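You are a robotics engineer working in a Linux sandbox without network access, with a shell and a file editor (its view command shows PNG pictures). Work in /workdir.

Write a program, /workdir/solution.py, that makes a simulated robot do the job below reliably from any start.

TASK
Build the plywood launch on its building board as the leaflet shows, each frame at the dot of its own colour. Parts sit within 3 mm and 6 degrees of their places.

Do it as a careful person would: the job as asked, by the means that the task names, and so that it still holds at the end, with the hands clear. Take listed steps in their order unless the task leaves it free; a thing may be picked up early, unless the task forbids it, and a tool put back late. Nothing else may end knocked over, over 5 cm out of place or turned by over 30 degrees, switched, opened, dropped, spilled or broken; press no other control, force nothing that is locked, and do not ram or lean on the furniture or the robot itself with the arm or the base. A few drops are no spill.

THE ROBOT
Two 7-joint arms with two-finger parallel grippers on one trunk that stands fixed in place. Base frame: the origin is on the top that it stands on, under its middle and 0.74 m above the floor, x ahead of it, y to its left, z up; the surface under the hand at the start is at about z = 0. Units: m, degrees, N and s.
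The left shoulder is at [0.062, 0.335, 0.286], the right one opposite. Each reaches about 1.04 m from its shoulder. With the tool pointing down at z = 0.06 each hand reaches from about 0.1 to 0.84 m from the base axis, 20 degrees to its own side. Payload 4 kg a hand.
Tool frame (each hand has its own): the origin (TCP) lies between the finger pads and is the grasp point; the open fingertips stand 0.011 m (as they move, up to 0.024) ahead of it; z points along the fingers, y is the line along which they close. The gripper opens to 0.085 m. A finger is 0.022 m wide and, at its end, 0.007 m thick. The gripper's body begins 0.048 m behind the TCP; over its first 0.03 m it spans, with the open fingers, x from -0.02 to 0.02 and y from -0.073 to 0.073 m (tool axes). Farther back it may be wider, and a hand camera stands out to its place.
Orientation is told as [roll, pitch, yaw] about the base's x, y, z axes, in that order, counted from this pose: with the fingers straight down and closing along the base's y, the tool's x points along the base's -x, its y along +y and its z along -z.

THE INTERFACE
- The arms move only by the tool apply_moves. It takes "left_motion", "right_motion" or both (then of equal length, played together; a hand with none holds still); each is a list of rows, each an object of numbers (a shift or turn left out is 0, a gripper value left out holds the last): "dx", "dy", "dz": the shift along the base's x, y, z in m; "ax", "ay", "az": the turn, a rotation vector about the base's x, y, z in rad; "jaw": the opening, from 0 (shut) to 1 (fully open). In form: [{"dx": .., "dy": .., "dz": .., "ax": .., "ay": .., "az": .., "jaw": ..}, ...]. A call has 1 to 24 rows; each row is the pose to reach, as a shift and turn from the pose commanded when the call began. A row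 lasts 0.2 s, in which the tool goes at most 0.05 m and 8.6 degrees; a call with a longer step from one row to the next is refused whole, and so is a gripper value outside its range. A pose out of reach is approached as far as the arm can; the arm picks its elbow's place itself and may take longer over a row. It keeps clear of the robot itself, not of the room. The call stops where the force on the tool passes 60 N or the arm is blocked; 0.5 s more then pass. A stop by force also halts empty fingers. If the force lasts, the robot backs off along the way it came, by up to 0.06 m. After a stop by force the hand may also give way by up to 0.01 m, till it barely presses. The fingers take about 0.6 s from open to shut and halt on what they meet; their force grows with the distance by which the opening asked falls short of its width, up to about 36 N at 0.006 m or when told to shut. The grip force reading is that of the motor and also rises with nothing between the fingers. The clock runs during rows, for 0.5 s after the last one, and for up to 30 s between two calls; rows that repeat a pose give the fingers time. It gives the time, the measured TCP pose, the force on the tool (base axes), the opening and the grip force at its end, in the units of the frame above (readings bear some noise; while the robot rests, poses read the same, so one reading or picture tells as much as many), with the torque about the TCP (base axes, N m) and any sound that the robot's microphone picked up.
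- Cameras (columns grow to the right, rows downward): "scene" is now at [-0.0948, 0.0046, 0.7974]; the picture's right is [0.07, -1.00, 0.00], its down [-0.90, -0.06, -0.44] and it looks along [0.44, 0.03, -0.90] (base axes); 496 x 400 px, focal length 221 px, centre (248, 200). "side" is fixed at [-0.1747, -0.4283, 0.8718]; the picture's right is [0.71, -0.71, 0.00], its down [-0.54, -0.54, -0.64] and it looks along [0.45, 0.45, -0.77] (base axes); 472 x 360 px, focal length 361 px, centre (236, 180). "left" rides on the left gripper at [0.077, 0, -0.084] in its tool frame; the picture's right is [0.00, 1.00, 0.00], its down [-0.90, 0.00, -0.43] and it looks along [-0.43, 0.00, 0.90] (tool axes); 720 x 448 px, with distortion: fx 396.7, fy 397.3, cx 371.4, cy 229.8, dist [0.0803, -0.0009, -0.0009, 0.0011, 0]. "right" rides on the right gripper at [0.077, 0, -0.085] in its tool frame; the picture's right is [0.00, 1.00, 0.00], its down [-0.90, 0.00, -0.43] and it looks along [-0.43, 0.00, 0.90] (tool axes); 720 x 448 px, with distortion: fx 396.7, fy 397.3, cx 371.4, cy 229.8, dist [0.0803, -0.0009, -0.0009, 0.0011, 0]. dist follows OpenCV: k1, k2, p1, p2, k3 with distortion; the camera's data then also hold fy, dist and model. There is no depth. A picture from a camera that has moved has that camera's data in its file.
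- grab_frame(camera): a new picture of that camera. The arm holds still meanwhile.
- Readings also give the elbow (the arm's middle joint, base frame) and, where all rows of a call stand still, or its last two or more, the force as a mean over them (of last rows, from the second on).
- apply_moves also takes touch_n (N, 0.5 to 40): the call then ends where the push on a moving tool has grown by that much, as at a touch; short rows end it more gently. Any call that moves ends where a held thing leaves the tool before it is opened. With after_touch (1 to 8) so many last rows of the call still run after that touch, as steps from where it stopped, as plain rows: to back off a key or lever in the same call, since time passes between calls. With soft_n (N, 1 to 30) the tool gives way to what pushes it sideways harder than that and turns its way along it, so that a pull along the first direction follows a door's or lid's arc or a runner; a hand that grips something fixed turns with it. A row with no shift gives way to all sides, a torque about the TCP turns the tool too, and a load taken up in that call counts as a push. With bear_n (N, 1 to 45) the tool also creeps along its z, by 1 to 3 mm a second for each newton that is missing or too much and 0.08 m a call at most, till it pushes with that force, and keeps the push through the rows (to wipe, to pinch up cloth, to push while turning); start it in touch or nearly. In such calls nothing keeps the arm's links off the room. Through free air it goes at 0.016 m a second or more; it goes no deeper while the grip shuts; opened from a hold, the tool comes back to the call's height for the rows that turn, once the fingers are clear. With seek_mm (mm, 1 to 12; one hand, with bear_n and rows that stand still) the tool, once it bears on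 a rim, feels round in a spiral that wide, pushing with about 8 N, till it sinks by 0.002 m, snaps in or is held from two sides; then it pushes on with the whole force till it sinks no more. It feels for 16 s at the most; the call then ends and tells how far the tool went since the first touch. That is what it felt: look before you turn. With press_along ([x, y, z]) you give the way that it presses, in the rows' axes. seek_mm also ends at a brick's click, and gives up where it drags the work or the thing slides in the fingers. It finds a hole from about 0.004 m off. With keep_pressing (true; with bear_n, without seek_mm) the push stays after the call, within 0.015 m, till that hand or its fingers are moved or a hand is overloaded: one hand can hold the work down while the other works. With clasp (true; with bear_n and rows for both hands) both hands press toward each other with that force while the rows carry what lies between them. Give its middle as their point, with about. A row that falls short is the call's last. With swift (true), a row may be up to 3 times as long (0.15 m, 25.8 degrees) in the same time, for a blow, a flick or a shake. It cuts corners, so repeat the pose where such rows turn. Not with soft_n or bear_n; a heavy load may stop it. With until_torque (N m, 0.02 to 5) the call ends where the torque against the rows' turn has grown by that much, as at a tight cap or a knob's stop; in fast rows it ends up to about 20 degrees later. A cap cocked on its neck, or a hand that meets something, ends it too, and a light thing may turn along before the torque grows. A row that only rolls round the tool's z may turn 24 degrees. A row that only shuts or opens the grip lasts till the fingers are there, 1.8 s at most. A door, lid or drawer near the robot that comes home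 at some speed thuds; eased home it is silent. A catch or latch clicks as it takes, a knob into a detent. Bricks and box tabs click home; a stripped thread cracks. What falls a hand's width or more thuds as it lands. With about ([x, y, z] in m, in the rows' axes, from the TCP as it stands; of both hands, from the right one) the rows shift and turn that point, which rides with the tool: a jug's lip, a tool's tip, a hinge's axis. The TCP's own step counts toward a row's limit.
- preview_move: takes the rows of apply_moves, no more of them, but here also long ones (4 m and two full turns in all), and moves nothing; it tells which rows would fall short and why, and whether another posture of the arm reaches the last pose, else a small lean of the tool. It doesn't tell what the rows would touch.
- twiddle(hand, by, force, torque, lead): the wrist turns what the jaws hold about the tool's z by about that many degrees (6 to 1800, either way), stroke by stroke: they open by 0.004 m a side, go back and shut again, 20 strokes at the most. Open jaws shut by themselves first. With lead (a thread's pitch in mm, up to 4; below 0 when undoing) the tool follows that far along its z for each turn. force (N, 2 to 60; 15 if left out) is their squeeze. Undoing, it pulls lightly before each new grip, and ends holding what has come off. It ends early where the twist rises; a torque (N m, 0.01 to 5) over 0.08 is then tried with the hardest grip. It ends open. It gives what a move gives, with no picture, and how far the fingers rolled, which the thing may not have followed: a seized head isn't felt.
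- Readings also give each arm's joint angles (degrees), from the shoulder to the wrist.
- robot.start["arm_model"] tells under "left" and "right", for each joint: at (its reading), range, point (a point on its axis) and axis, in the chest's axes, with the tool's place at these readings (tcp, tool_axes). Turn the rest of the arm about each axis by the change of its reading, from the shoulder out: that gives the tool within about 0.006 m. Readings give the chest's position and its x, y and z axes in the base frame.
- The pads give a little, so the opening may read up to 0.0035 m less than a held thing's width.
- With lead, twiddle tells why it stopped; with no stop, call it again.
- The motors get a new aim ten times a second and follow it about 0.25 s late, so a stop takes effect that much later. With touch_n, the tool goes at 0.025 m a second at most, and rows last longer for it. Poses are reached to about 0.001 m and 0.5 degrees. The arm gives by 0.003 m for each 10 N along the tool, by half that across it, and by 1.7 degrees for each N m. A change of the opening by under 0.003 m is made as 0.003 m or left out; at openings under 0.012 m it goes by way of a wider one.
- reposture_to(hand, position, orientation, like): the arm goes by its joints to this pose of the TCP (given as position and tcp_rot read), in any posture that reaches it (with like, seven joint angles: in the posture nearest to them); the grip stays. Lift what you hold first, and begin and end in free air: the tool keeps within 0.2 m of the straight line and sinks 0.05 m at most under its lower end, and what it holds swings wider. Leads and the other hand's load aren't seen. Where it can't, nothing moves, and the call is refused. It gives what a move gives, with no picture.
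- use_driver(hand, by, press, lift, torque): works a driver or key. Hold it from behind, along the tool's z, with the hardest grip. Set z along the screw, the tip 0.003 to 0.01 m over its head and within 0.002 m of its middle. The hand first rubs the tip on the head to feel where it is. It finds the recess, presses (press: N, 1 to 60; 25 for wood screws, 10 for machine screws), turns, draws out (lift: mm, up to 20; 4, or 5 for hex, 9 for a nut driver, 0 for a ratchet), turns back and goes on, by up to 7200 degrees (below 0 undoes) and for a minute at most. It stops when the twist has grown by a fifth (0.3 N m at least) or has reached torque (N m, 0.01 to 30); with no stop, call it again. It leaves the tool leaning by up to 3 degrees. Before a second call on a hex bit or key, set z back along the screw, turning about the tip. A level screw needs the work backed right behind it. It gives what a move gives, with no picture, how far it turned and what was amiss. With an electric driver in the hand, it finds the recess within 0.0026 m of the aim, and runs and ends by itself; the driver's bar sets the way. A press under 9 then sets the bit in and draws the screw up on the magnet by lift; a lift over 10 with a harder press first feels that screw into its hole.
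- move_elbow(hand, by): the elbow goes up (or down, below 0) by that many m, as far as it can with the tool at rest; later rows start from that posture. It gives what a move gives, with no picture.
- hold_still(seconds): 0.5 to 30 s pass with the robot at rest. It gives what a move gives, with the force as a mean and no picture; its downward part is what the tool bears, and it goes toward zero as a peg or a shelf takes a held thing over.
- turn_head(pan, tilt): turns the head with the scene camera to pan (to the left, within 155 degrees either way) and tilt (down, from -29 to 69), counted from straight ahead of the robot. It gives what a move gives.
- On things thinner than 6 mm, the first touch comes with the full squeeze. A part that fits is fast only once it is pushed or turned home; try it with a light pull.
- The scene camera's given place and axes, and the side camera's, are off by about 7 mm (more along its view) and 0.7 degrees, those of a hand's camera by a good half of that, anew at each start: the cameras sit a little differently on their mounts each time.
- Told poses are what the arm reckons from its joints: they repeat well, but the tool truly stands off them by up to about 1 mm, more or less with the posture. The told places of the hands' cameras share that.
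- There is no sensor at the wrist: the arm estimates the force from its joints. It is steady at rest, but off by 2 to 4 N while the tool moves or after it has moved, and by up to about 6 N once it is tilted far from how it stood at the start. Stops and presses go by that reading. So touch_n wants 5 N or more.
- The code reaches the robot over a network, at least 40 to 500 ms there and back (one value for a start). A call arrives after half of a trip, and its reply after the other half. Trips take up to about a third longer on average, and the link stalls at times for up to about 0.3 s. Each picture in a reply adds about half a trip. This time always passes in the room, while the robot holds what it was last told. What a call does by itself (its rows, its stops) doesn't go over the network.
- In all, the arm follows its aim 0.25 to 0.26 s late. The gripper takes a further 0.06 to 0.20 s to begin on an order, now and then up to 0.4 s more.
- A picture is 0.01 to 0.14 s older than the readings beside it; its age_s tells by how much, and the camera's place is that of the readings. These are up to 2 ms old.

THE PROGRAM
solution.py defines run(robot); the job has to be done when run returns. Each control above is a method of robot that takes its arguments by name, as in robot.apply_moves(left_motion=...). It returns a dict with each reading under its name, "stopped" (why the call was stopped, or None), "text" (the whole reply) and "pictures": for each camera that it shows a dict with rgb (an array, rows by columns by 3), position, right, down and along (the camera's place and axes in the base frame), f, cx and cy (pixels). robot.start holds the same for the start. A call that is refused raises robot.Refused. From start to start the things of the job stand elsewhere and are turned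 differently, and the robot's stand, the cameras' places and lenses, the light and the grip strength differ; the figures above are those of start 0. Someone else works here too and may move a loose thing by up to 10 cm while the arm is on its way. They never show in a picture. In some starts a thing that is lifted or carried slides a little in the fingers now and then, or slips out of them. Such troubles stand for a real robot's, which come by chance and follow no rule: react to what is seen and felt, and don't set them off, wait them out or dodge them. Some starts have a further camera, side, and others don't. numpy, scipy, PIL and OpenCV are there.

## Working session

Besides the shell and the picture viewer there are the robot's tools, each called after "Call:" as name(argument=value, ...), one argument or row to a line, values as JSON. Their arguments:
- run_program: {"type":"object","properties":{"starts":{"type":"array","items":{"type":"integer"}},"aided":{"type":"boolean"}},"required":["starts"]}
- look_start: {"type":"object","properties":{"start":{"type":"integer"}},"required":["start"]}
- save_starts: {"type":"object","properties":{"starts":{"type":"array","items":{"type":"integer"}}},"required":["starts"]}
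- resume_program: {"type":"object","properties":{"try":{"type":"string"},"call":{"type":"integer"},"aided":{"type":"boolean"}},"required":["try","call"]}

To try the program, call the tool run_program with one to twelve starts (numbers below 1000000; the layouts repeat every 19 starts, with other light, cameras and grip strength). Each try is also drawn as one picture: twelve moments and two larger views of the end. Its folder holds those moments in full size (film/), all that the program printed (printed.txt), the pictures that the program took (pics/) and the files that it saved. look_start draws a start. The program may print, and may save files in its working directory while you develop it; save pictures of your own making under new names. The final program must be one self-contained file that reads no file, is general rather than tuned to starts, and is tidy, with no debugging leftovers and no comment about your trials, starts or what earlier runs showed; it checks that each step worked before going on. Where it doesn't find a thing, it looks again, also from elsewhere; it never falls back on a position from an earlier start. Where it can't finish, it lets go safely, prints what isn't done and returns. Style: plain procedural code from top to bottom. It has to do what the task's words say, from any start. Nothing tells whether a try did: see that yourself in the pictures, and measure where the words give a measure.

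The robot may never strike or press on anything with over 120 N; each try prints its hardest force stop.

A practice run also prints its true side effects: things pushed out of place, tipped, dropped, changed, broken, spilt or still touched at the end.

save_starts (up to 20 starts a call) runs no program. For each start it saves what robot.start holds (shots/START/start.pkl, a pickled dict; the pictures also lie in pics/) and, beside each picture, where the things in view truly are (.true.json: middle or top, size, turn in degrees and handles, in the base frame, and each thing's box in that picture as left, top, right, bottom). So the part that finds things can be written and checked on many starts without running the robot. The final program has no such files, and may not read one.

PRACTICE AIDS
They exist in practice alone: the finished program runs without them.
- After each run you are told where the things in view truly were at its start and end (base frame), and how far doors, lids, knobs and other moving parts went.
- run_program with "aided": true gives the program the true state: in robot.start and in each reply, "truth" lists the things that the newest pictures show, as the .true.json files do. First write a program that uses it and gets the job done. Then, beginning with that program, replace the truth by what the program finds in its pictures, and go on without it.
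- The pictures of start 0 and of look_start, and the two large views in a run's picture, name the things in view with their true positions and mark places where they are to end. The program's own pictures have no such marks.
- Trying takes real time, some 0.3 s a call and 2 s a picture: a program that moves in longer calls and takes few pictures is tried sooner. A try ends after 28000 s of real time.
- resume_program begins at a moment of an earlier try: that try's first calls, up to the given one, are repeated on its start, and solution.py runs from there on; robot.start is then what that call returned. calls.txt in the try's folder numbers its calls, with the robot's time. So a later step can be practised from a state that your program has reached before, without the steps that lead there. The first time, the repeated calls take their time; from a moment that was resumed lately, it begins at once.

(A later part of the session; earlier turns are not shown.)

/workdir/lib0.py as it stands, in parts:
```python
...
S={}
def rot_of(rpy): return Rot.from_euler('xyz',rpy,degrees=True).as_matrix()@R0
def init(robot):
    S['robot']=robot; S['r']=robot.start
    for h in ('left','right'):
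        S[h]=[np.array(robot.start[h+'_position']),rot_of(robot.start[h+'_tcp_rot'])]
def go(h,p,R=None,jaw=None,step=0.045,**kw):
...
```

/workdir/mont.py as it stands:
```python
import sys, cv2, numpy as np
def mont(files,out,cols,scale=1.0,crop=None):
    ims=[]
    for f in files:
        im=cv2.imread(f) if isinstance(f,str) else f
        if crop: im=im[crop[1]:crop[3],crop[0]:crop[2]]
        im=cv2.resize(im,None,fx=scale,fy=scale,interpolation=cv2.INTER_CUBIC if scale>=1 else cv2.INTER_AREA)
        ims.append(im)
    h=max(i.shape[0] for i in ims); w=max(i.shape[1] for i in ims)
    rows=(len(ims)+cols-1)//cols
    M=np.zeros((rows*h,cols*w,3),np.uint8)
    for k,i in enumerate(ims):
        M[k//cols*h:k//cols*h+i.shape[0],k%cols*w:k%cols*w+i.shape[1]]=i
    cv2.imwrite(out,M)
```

View /workdir/view/a.png

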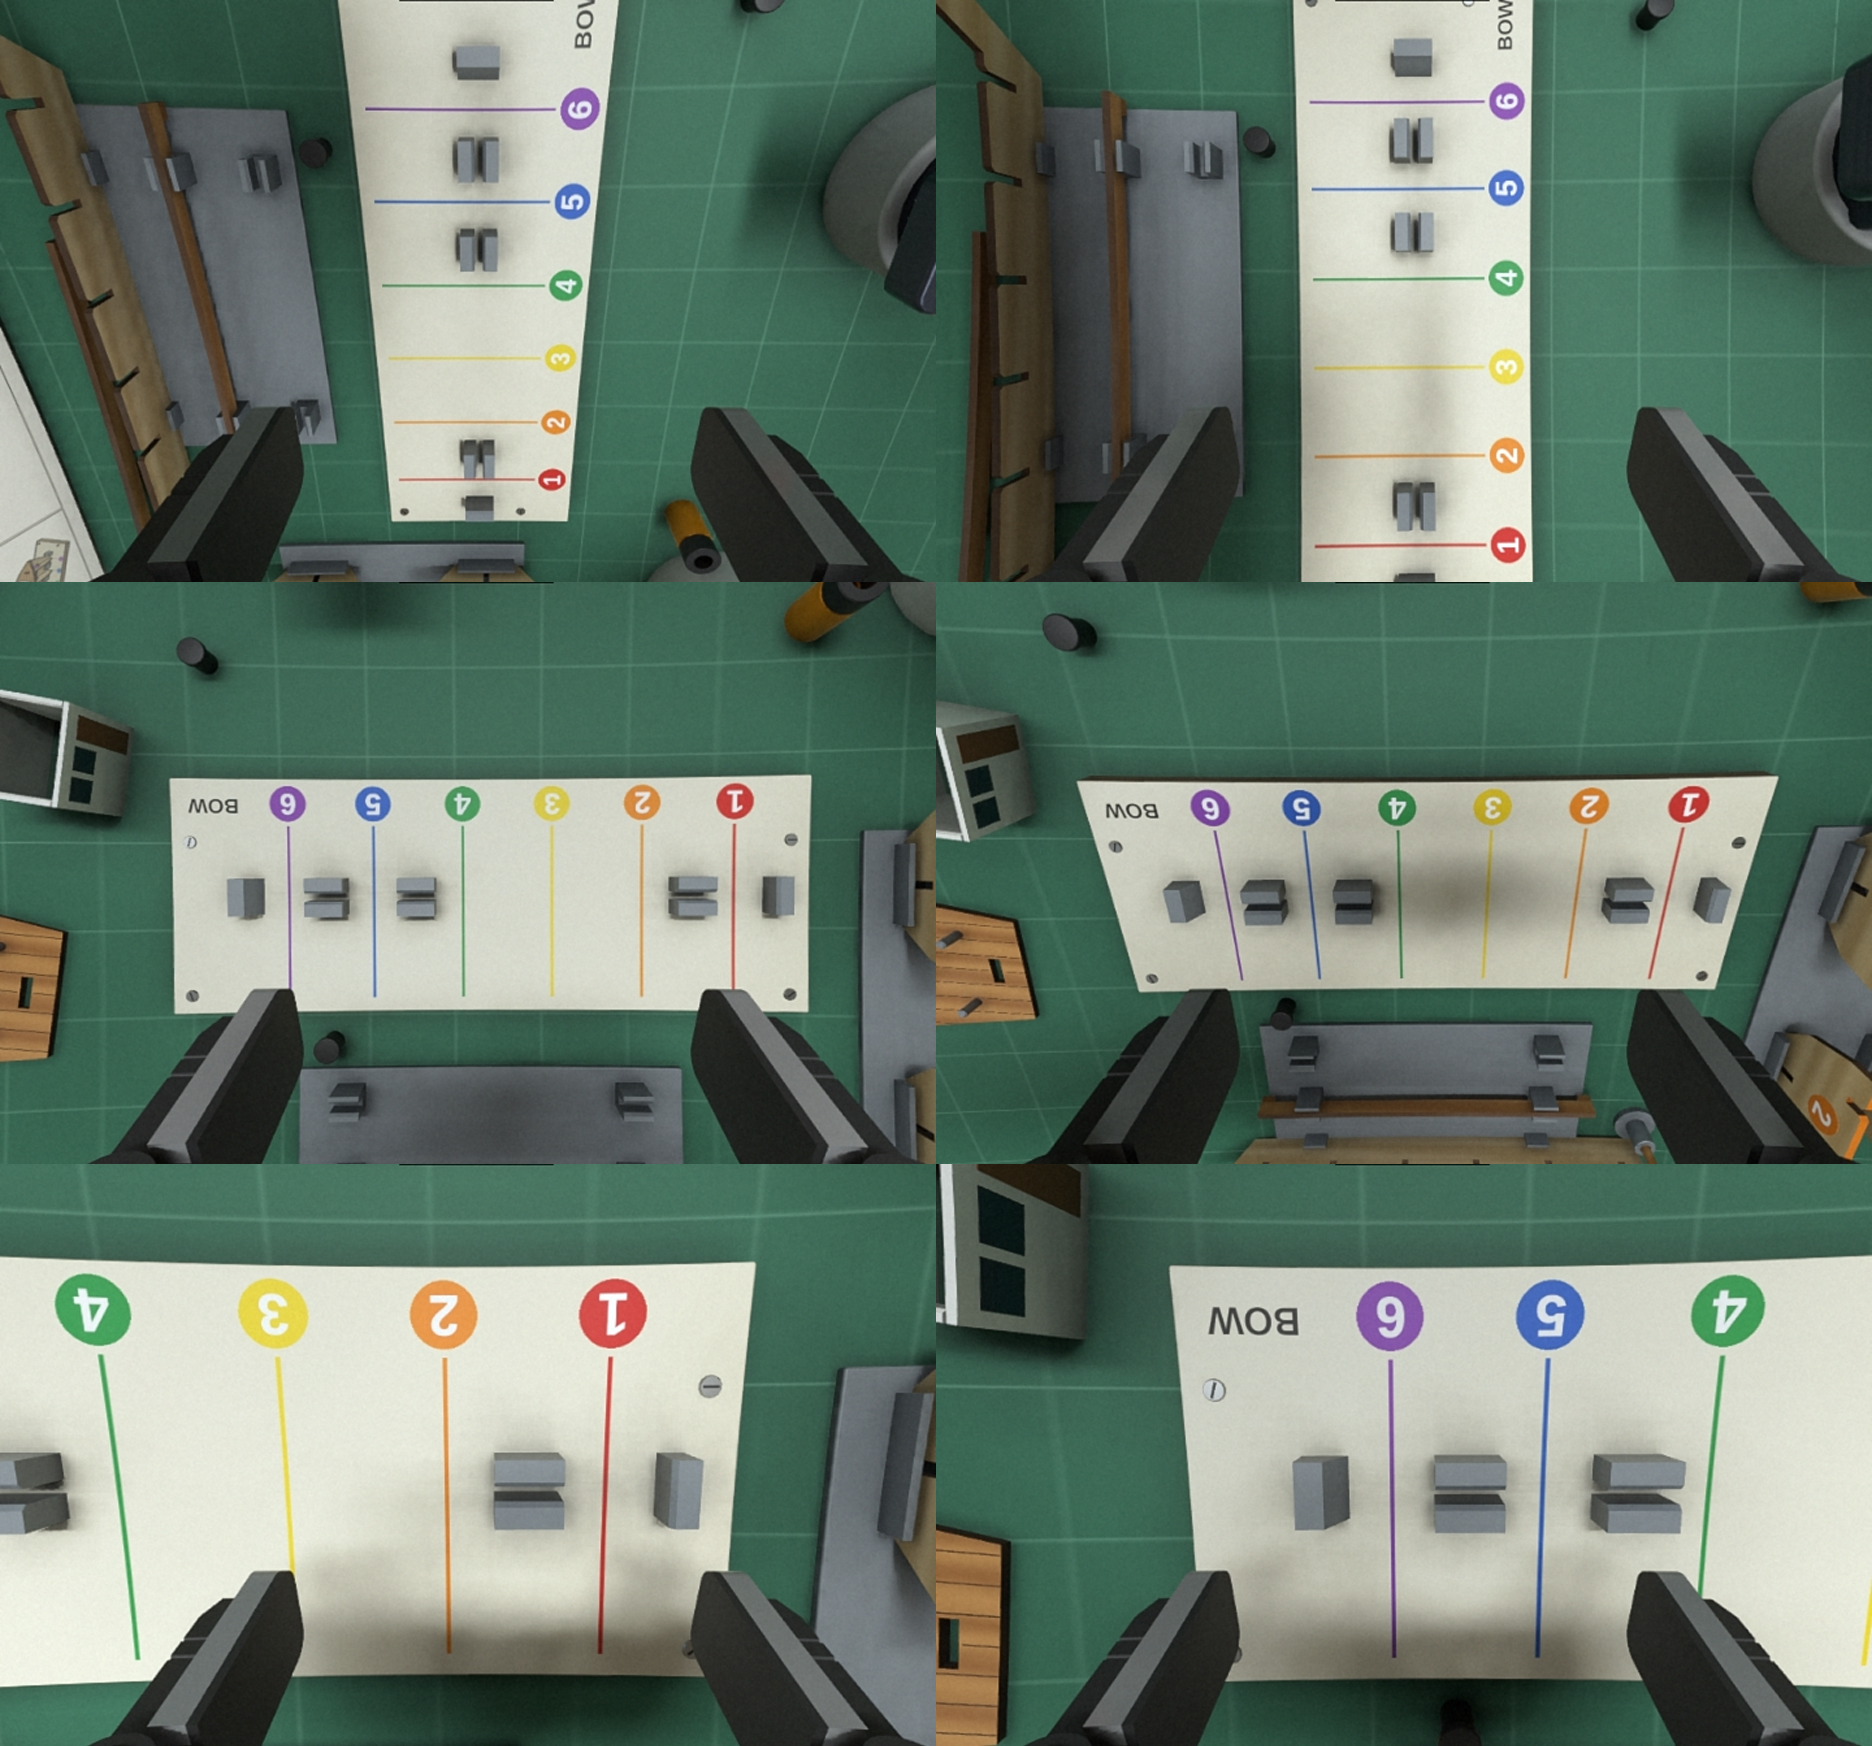

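View /workdir/view/b.png

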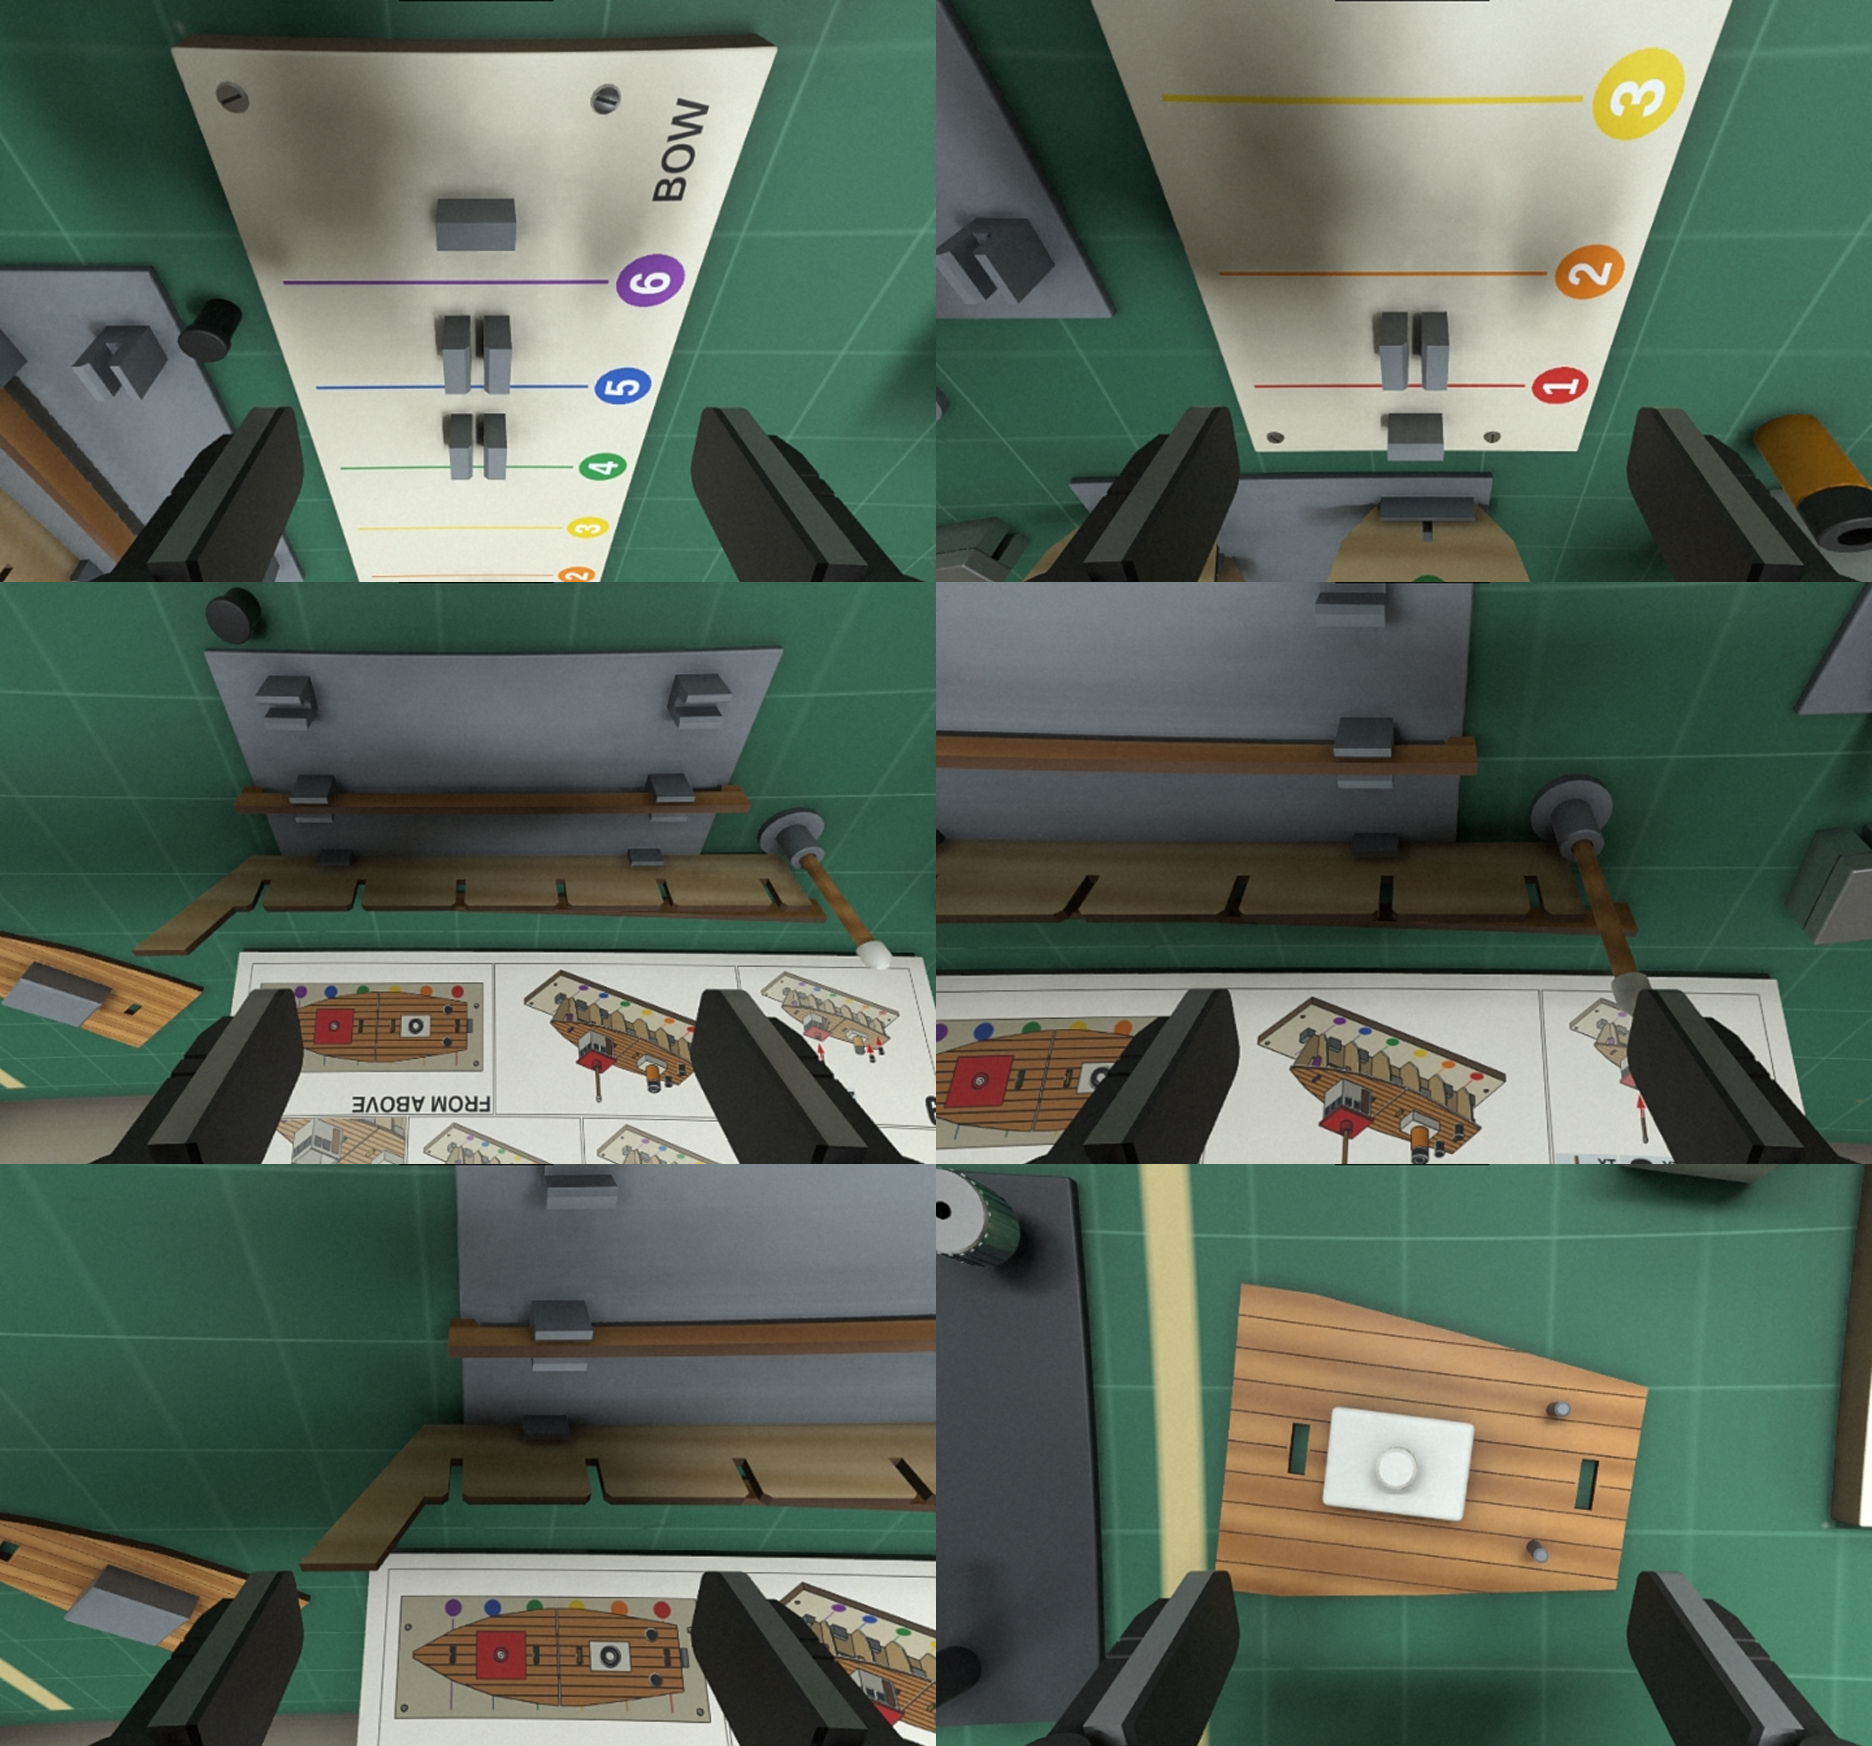

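View /workdir/view/c.png

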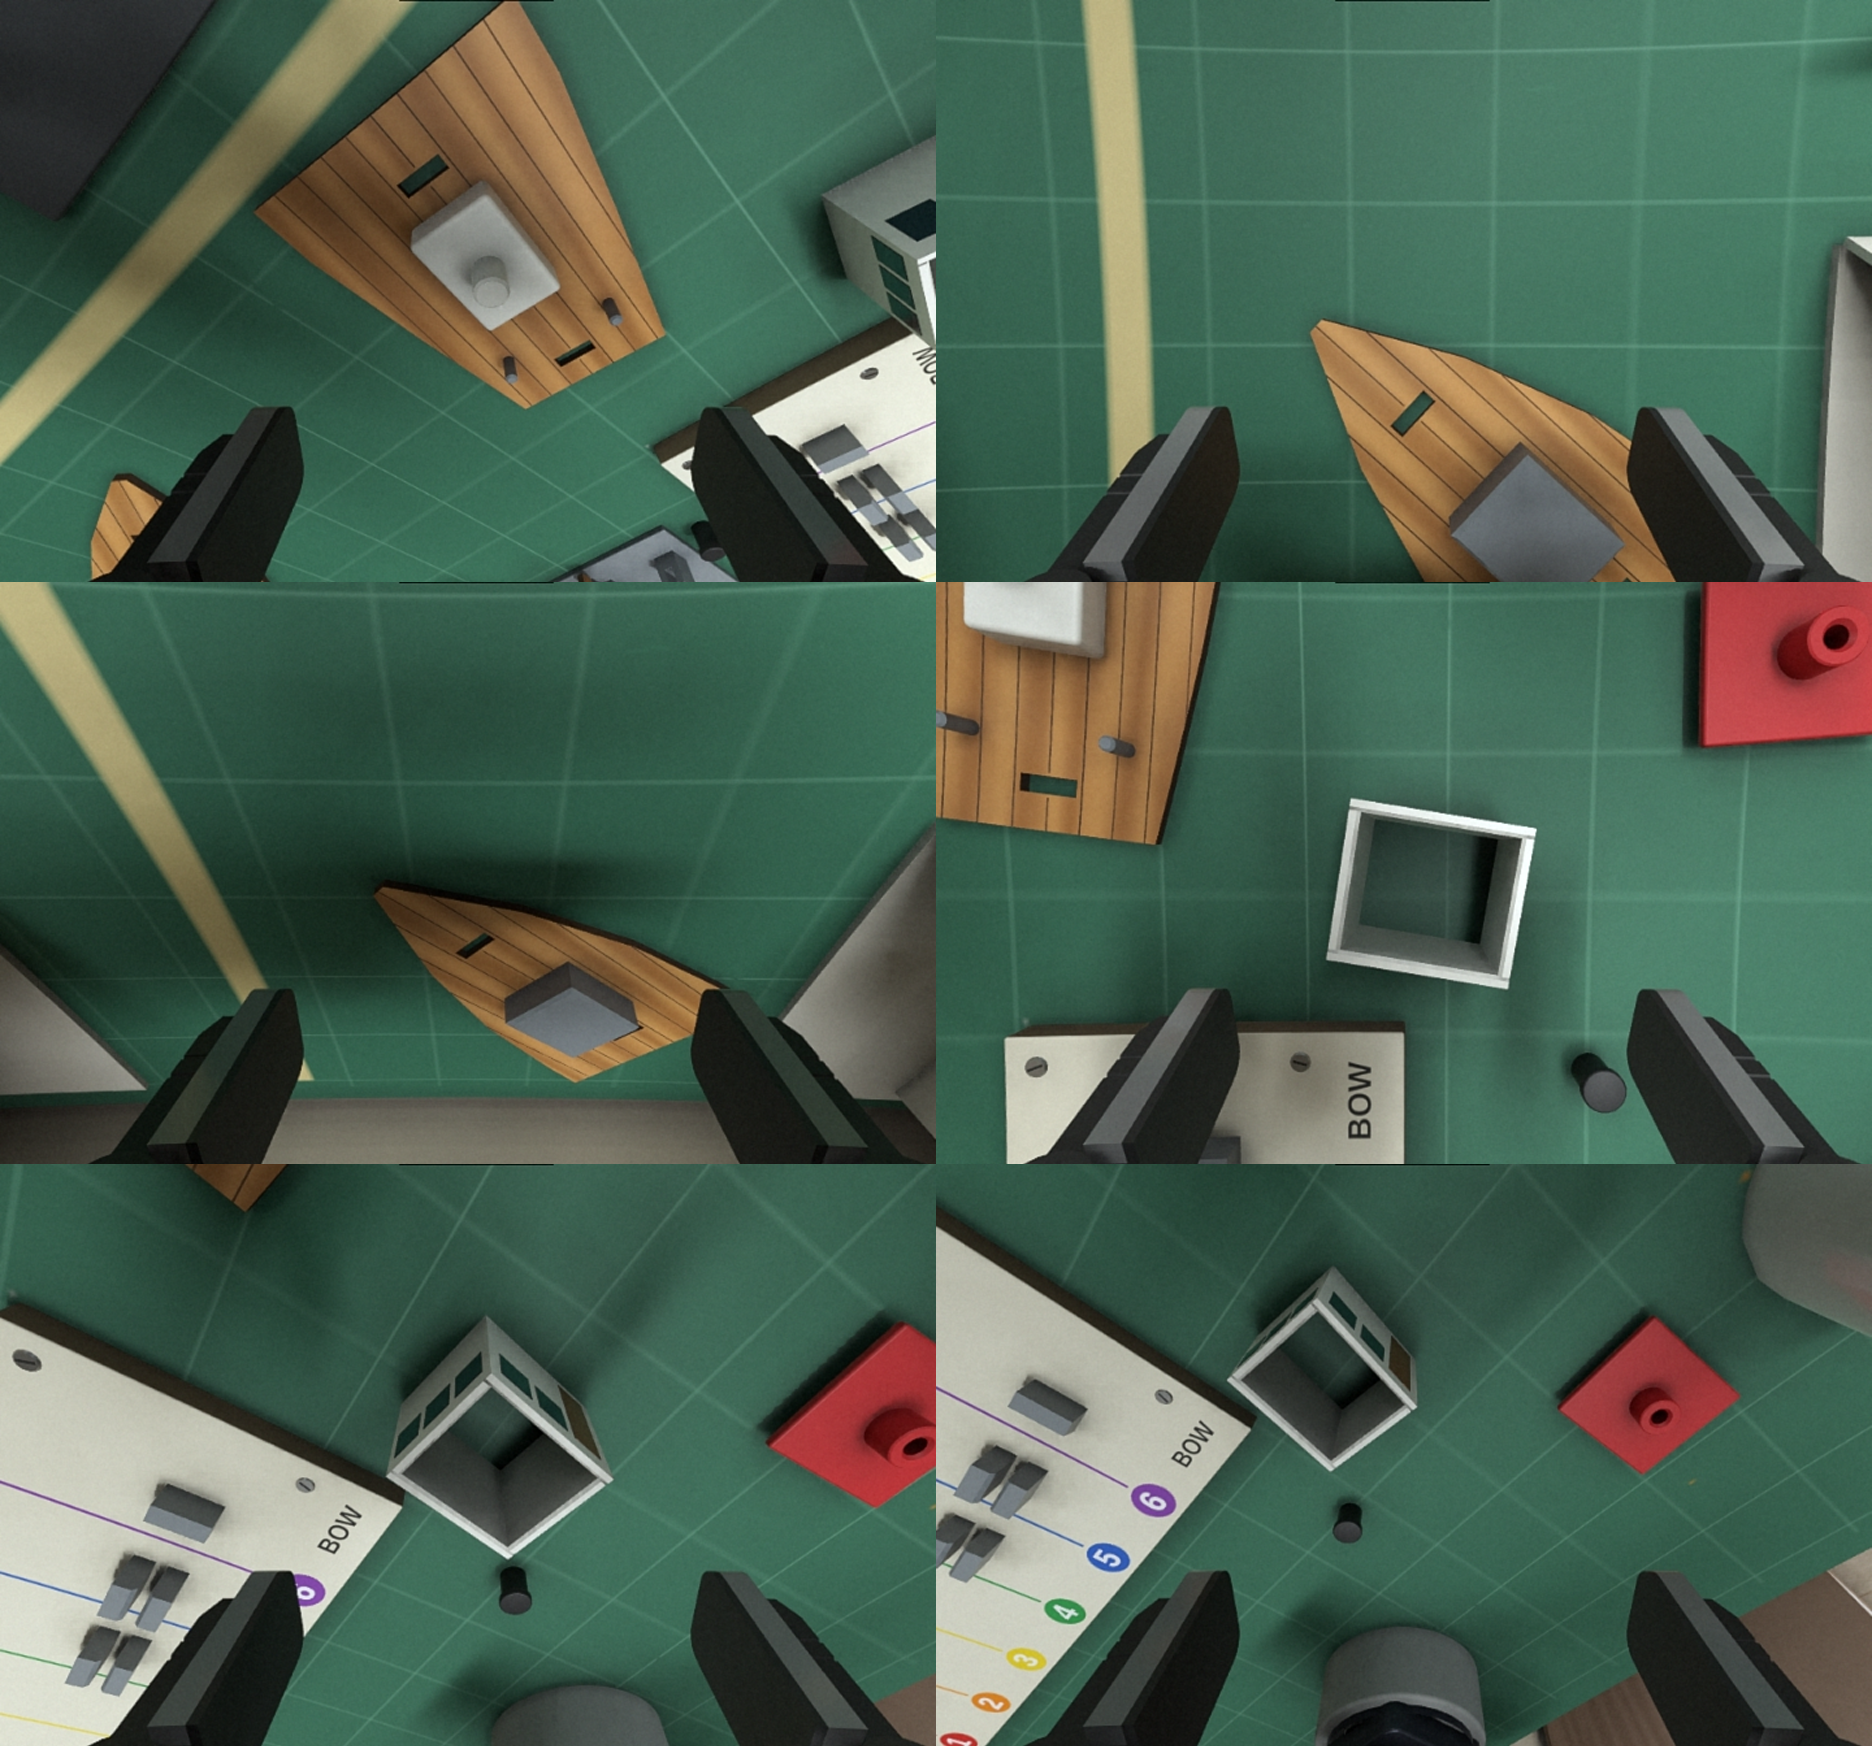

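View /workdir/view/d.png

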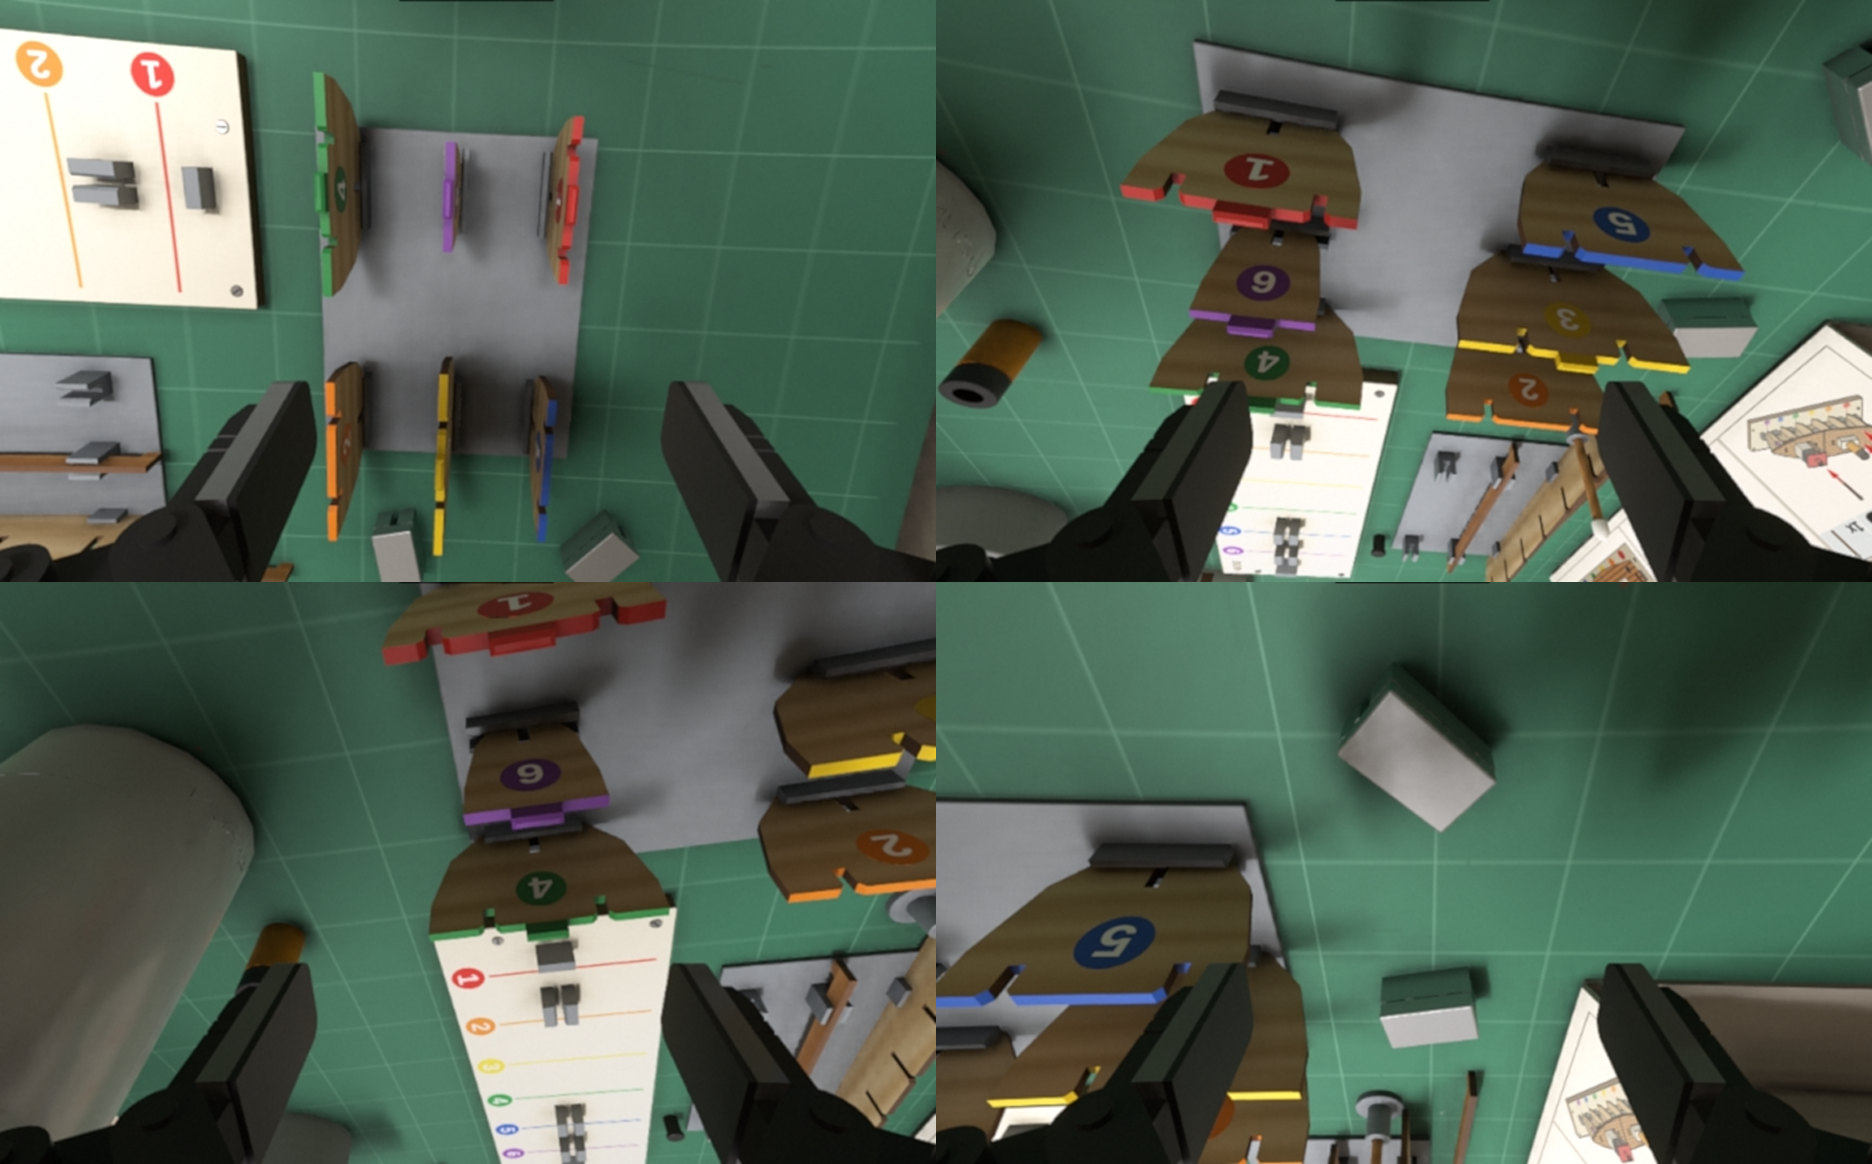

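```bash
cd /workdir
cat > ex.py <<'E'
def run(robot):
    init(robot)
    def brief(r,h): print(r['t'],r[h+'_position'],r[h+'_tcp_rot'],r[h+'_joint angles'],r['stopped'],r['text'].split('head pan')[1][20:], '|', r['text'].split('\n')[0])
    r=robot.preview_move(right_motion=[dict(dx=-0.32,dy=-0.2,dz=-0.1),dict(dx=-0.32,dy=-0.2,dz=-0.28)]); print({k:v for k,v in r.items()})
    r=robot.preview_move(right_motion=[dict(dx=0.0,dy=-0.2,dz=-0.1)]); print(r)
    r=robot.preview_move(right_motion=[dict(dx=0.0,dy=-0.2,dz=-0.1,az=2.0)]); print(r)
    t=time.time()
    r=robot.reposture_to(hand='right',position=[0.35,-0.3,0.25],orientation=[0,0,180],like=[0,15,0,100,0,65,0]); print(r['text'],time.time()-t)
    r=robot.reposture_to(hand='left',position=[0.35,0.3,0.25],orientation=[0,0,180],like=[0,15,0,100,0,65,0]); brief(r,'left')
    r=robot.reposture_to(hand='left',position=[0.35,0.3,0.25],orientation=[0,0,90],like=[0,15,0,100,0,65,90]); brief(r,'left')
    r=robot.reposture_to(hand='left',position=[0.35,0.2,0.25],orientation=[0,0,180],like=[0,30,40,100,-20,65,0]); brief(r,'left')
    r=robot.move_elbow(hand='left',by=0.2); brief(r,'left')
    r=robot.reposture_to(hand='right',position=[0.35,-0.1,0.25],orientation=[0,0,180],like=[30,15,0,100,0,65,0]); brief(r,'right')
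    r=robot.reposture_to(hand='left',position=[0.35,0.15,0.3],orientation=[0,-60,-90]); brief(r,'left')
    robot.grab_frame(camera='left')
    S['right']=[np.array([0.35,-0.1,0.25]),rot_of([0,0,180])]
    r=go('right',[0.35,-0.1,0.25],rot_of([0,0,90]),jaw=0.25); brief(r,'right')
    robot.grab_frame(camera='left')
    robot.grab_frame(camera='right')
    robot.grab_frame(camera='side')
    r=robot.reposture_to(hand='right',position=[0.35,-0.3,0.25],orientation=[0,0,180],like=[0,15,0,100,0,65,0])
    r=robot.reposture_to(hand='left',position=[0.4,0.15,0.3],orientation=[0,-55,-150]); brief(r,'left')
    robot.grab_frame(camera='left')
    r=robot.turn_head(pan=0,tilt=69); print(r['text'][-200:],list(r.get('pictures',{})))
    robot.grab_frame(camera='scene')
E
cat lib0.py ex.py > solution.py
```

```text
(no output)
```

Call:
run_program(
  starts=[0],
)

```text
start 0: the program ran to its end; ended at 49 s after 20 calls; force stops 0; side effects: none; picture: runs/005_start0/film.png
truly, at the start (base frame, m): plywood keel middle [0.445, 0.067, 0.035], turned -90.0 degrees; red dot frame middle [0.235, 0.405, 0.039], turned -90.0 degrees; orange dot frame middle [0.365, 0.3, 0.035], turned -90.0 degrees; yellow dot frame middle [0.365, 0.353, 0.039], turned -90.0 degrees; green dot frame middle [0.235, 0.3, 0.039], turned -90.0 degrees; blue dot frame middle [0.365, 0.405, 0.035], turned -90.0 degrees; purple dot frame middle [0.235, 0.353, 0.039], turned -90.0 degrees; ballast saddle middle [0.458, 0.326, 0.011], turned 12.0 degrees; ballast saddle middle [0.454, 0.45, 0.011], turned 139.0 degrees; deck stringer middle [0.477, 0.142, 0.008], turned -93.0 degrees; deck stringer middle [0.4, 0.07, 0.015], turned -90.0 degrees; aft deck middle [0.286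, -0.241, 0.016], turned -97.0 degrees; fore deck middle [0.546, -0.222, 0.009], turned -135.0 degrees; wheelhouse middle [0.167, -0.155, 0.022], turned -9.0 degrees; wheelhouse roof middle [0.053, -0.226, 0.012], turned -177.0 degrees; ship funnel middle [0.089, 0.246, 0.021], turned 64.0 degrees
truly, at the end (base frame, m): plywood keel middle [0.445, 0.067, 0.035], turned -90.0 degrees; red dot frame middle [0.235, 0.405, 0.039], turned -90.0 degrees; orange dot frame middle [0.365, 0.3, 0.035], turned -90.0 degrees; yellow dot frame middle [0.365, 0.353, 0.039], turned -90.0 degrees; green dot frame middle [0.235, 0.3, 0.039], turned -90.0 degrees; blue dot frame middle [0.365, 0.405, 0.035], turned -90.0 degrees; purple dot frame middle [0.235, 0.353, 0.039], turned -90.0 degrees; ballast saddle middle [0.458, 0.326, 0.011], turned 12.0 degrees; ballast saddle middle [0.454, 0.45, 0.011], turned 139.0 degrees; deck stringer middle [0.477, 0.142, 0.008], turned -93.0 degrees; deck stringer middle [0.4, 0.07, 0.015], turned -90.0 degrees; aft deck middle [0.286, -0.241, 0.016], turned -97.0 degrees; fore deck middle [0.546, -0.222, 0.009], turned -135.0 degrees; wheelhouse middle [0.167, -0.155, 0.022], turned -9.0 degrees; wheelhouse roof middle [0.053, -0.226, 0.012], turned -177.0 degrees; ship funnel middle [0.089, 0.246, 0.021], turned 64.0 degrees
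rom here)", 'right hand would fall short': "row 1, 2 (row 1: the arm would meet the robot's body; short by 0.049 m and 0.0 degrees; no clear posture reaches the last pose from here)", 'pictures': {}}
{'stopped': None, 'text': 'every row is in reach', 'every row is in reach': '', 'pictures': {}}
{'stopped': None, 'text': 'right hand would fall short: row 1 (row 1: joint 6, 7 at its end (1 is at the shoulder); short by 0.031 m and 16.0 degrees; another posture of the arm reaches the last pose)', 'right hand would fall short': 'row 1 (row 1: joint 6, 7 at its end (1 is at the shoulder); short by 0.031 m and 16.0 degrees; another posture of the arm reaches the last pose)', 'pictures': {}}
t: 8.0
left_position: [0.5218, 0.3855, 0.2691]
left_tcp_rot: [0.0, 0.0, 0.0]
left_wrist_force: [0.1, 0.1, 0.0]
left_torque: [-0.01, 0.02, 0.01]
left_opening: 0.0853
left_gripper_force: 0.0
left_joint angles: [24.0, 27.8, 48.7, 85.6, -21.1, 76.2, -153.6]
left_elbow: [0.2459, 0.255, 0.656]
right_position: [0.3495, -0.2996, 0.2502]
right_tcp_rot: [0.3, 0.1, 180.0]
right_wrist_force: [1.2, 0.7, -1.7]
right_torque: [-0.1, 0.27, 0.14]
right_opening: 0.0853
right_gripper_force: 0.1
right_joint angles: [2.8, 1.8, -3.3, 116.0, 0.4, 62.1, -6.3]
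right_elbow: [0.0727, -0.335, 0.706]
chest position: [-0.0, -0.0001, 0.2856]
chest axes: [[1.0, 0.0, 0.0], [0.0, 1.0, 0.0], [0.0, 0.0, 1.0]]
head pan, tilt: [4.1, 64.1] 1.76289963722229
16.2 [0.3503, 0.3002, 0.2503] [0.2, -0.1, 179.9] [4.8, 1.9, -0.6, 115.8, -0.3, 62.3, -5.2] None  | t: 16.2
21.4 [0.3501, 0.2998, 0.2497] [0.0, 0.0, 90.2] [2.5, 2.0, -3.3, 115.9, 0.2, 62.1, 83.9] None  | t: 21.4
27.6 [0.3494, 0.2002, 0.2495] [-0.1, -0.2, 179.8] [25.2, 5.4, 1.4, 112.2, -0.1, 62.6, -23.6] None  | t: 27.6
28.4 [0.3495, 0.2004, 0.2496] [-0.1, -0.2, 179.8] [25.2, 5.4, 1.4, 112.2, -0.1, 62.6, -23.6] None  | t: 28.4
31.5 [0.35, -0.0995, 0.2497] [0.1, 0.0, 179.9] [54.0, 12.1, 19.0, 104.4, -4.3, 64.2, -33.6] None  | t: 31.5
35.0 [0.3498, 0.1501, 0.2998] [0.6, -59.7, -90.5] [-28.2, 14.1, -13.3, 125.8, -56.7, 74.2, -41.1] None  | t: 35.0
38.1 [0.3507, -0.1003, 0.25] [0.0, -0.1, 89.8] [65.8, 12.9, 34.1, 104.9, -8.1, 64.5, -119.0] None  | t: 38.1
47.9 [0.3999, 0.1498, 0.2995] [0.1, -55.1, -150.1] [-14.2, 46.9, -39.5, 72.2, -14.9, 104.4, -53.7] None  | t: 47.9
2.4, 116.1, -0.1, 62.1, -5.5]
right_elbow: [0.0739, -0.3329, 0.7061]
chest position: [-0.0, -0.0001, 0.2856]
chest axes: [[1.0, 0.0, 0.0], [0.0, 1.0, 0.0], [0.0, 0.0, 1.0]]
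head pan, tilt: [0.1, 68.8] []
```

```bash
cd /workdir; head -c 900 runs/005_start0/printed.txt; python3 -c "
from mont import *
import glob
f=sorted(x for x in glob.glob('runs/005_start0/pics/*.png') if '000_' not in x)
print([x[-13:] for x in f])
mont(f,'view/a.png',2,1.1)
print(cv2.imread('runs/005_start0/film.png').shape, cv2.imread(glob.glob('runs/005_start0/film/*')[0]).shape)
"
```

```text
{'stopped': None, 'text': "right hand would fall short: row 1, 2 (row 1: the arm would meet the robot's body; short by 0.049 m and 0.0 degrees; no clear posture reaches the last pose from here)", 'right hand would fall short': "row 1, 2 (row 1: the arm would meet the robot's body; short by 0.049 m and 0.0 degrees; no clear posture reaches the last pose from here)", 'pictures': {}}
{'stopped': None, 'text': 'every row is in reach', 'every row is in reach': '', 'pictures': {}}
{'stopped': None, 'text': 'right hand would fall short: row 1 (row 1: joint 6, 7 at its end (1 is at the shoulder); short by 0.031 m and 16.0 degrees; another posture of the arm reaches the last pose)', 'right hand would fall short': 'row 1 (row 1: joint 6, 7 at its end (1 is at the shoulder); short by 0.031 m and 16.0 degrees; another posture of the arm reaches the last pose)', 'pictures': {}}
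t: 8.0
left_position: ['/016_left.png', '/018_left.png', '019_right.png', '/020_side.png', '/024_left.png', '026_scene.png']
(1000, 1280, 3) (400, 640, 3)
```

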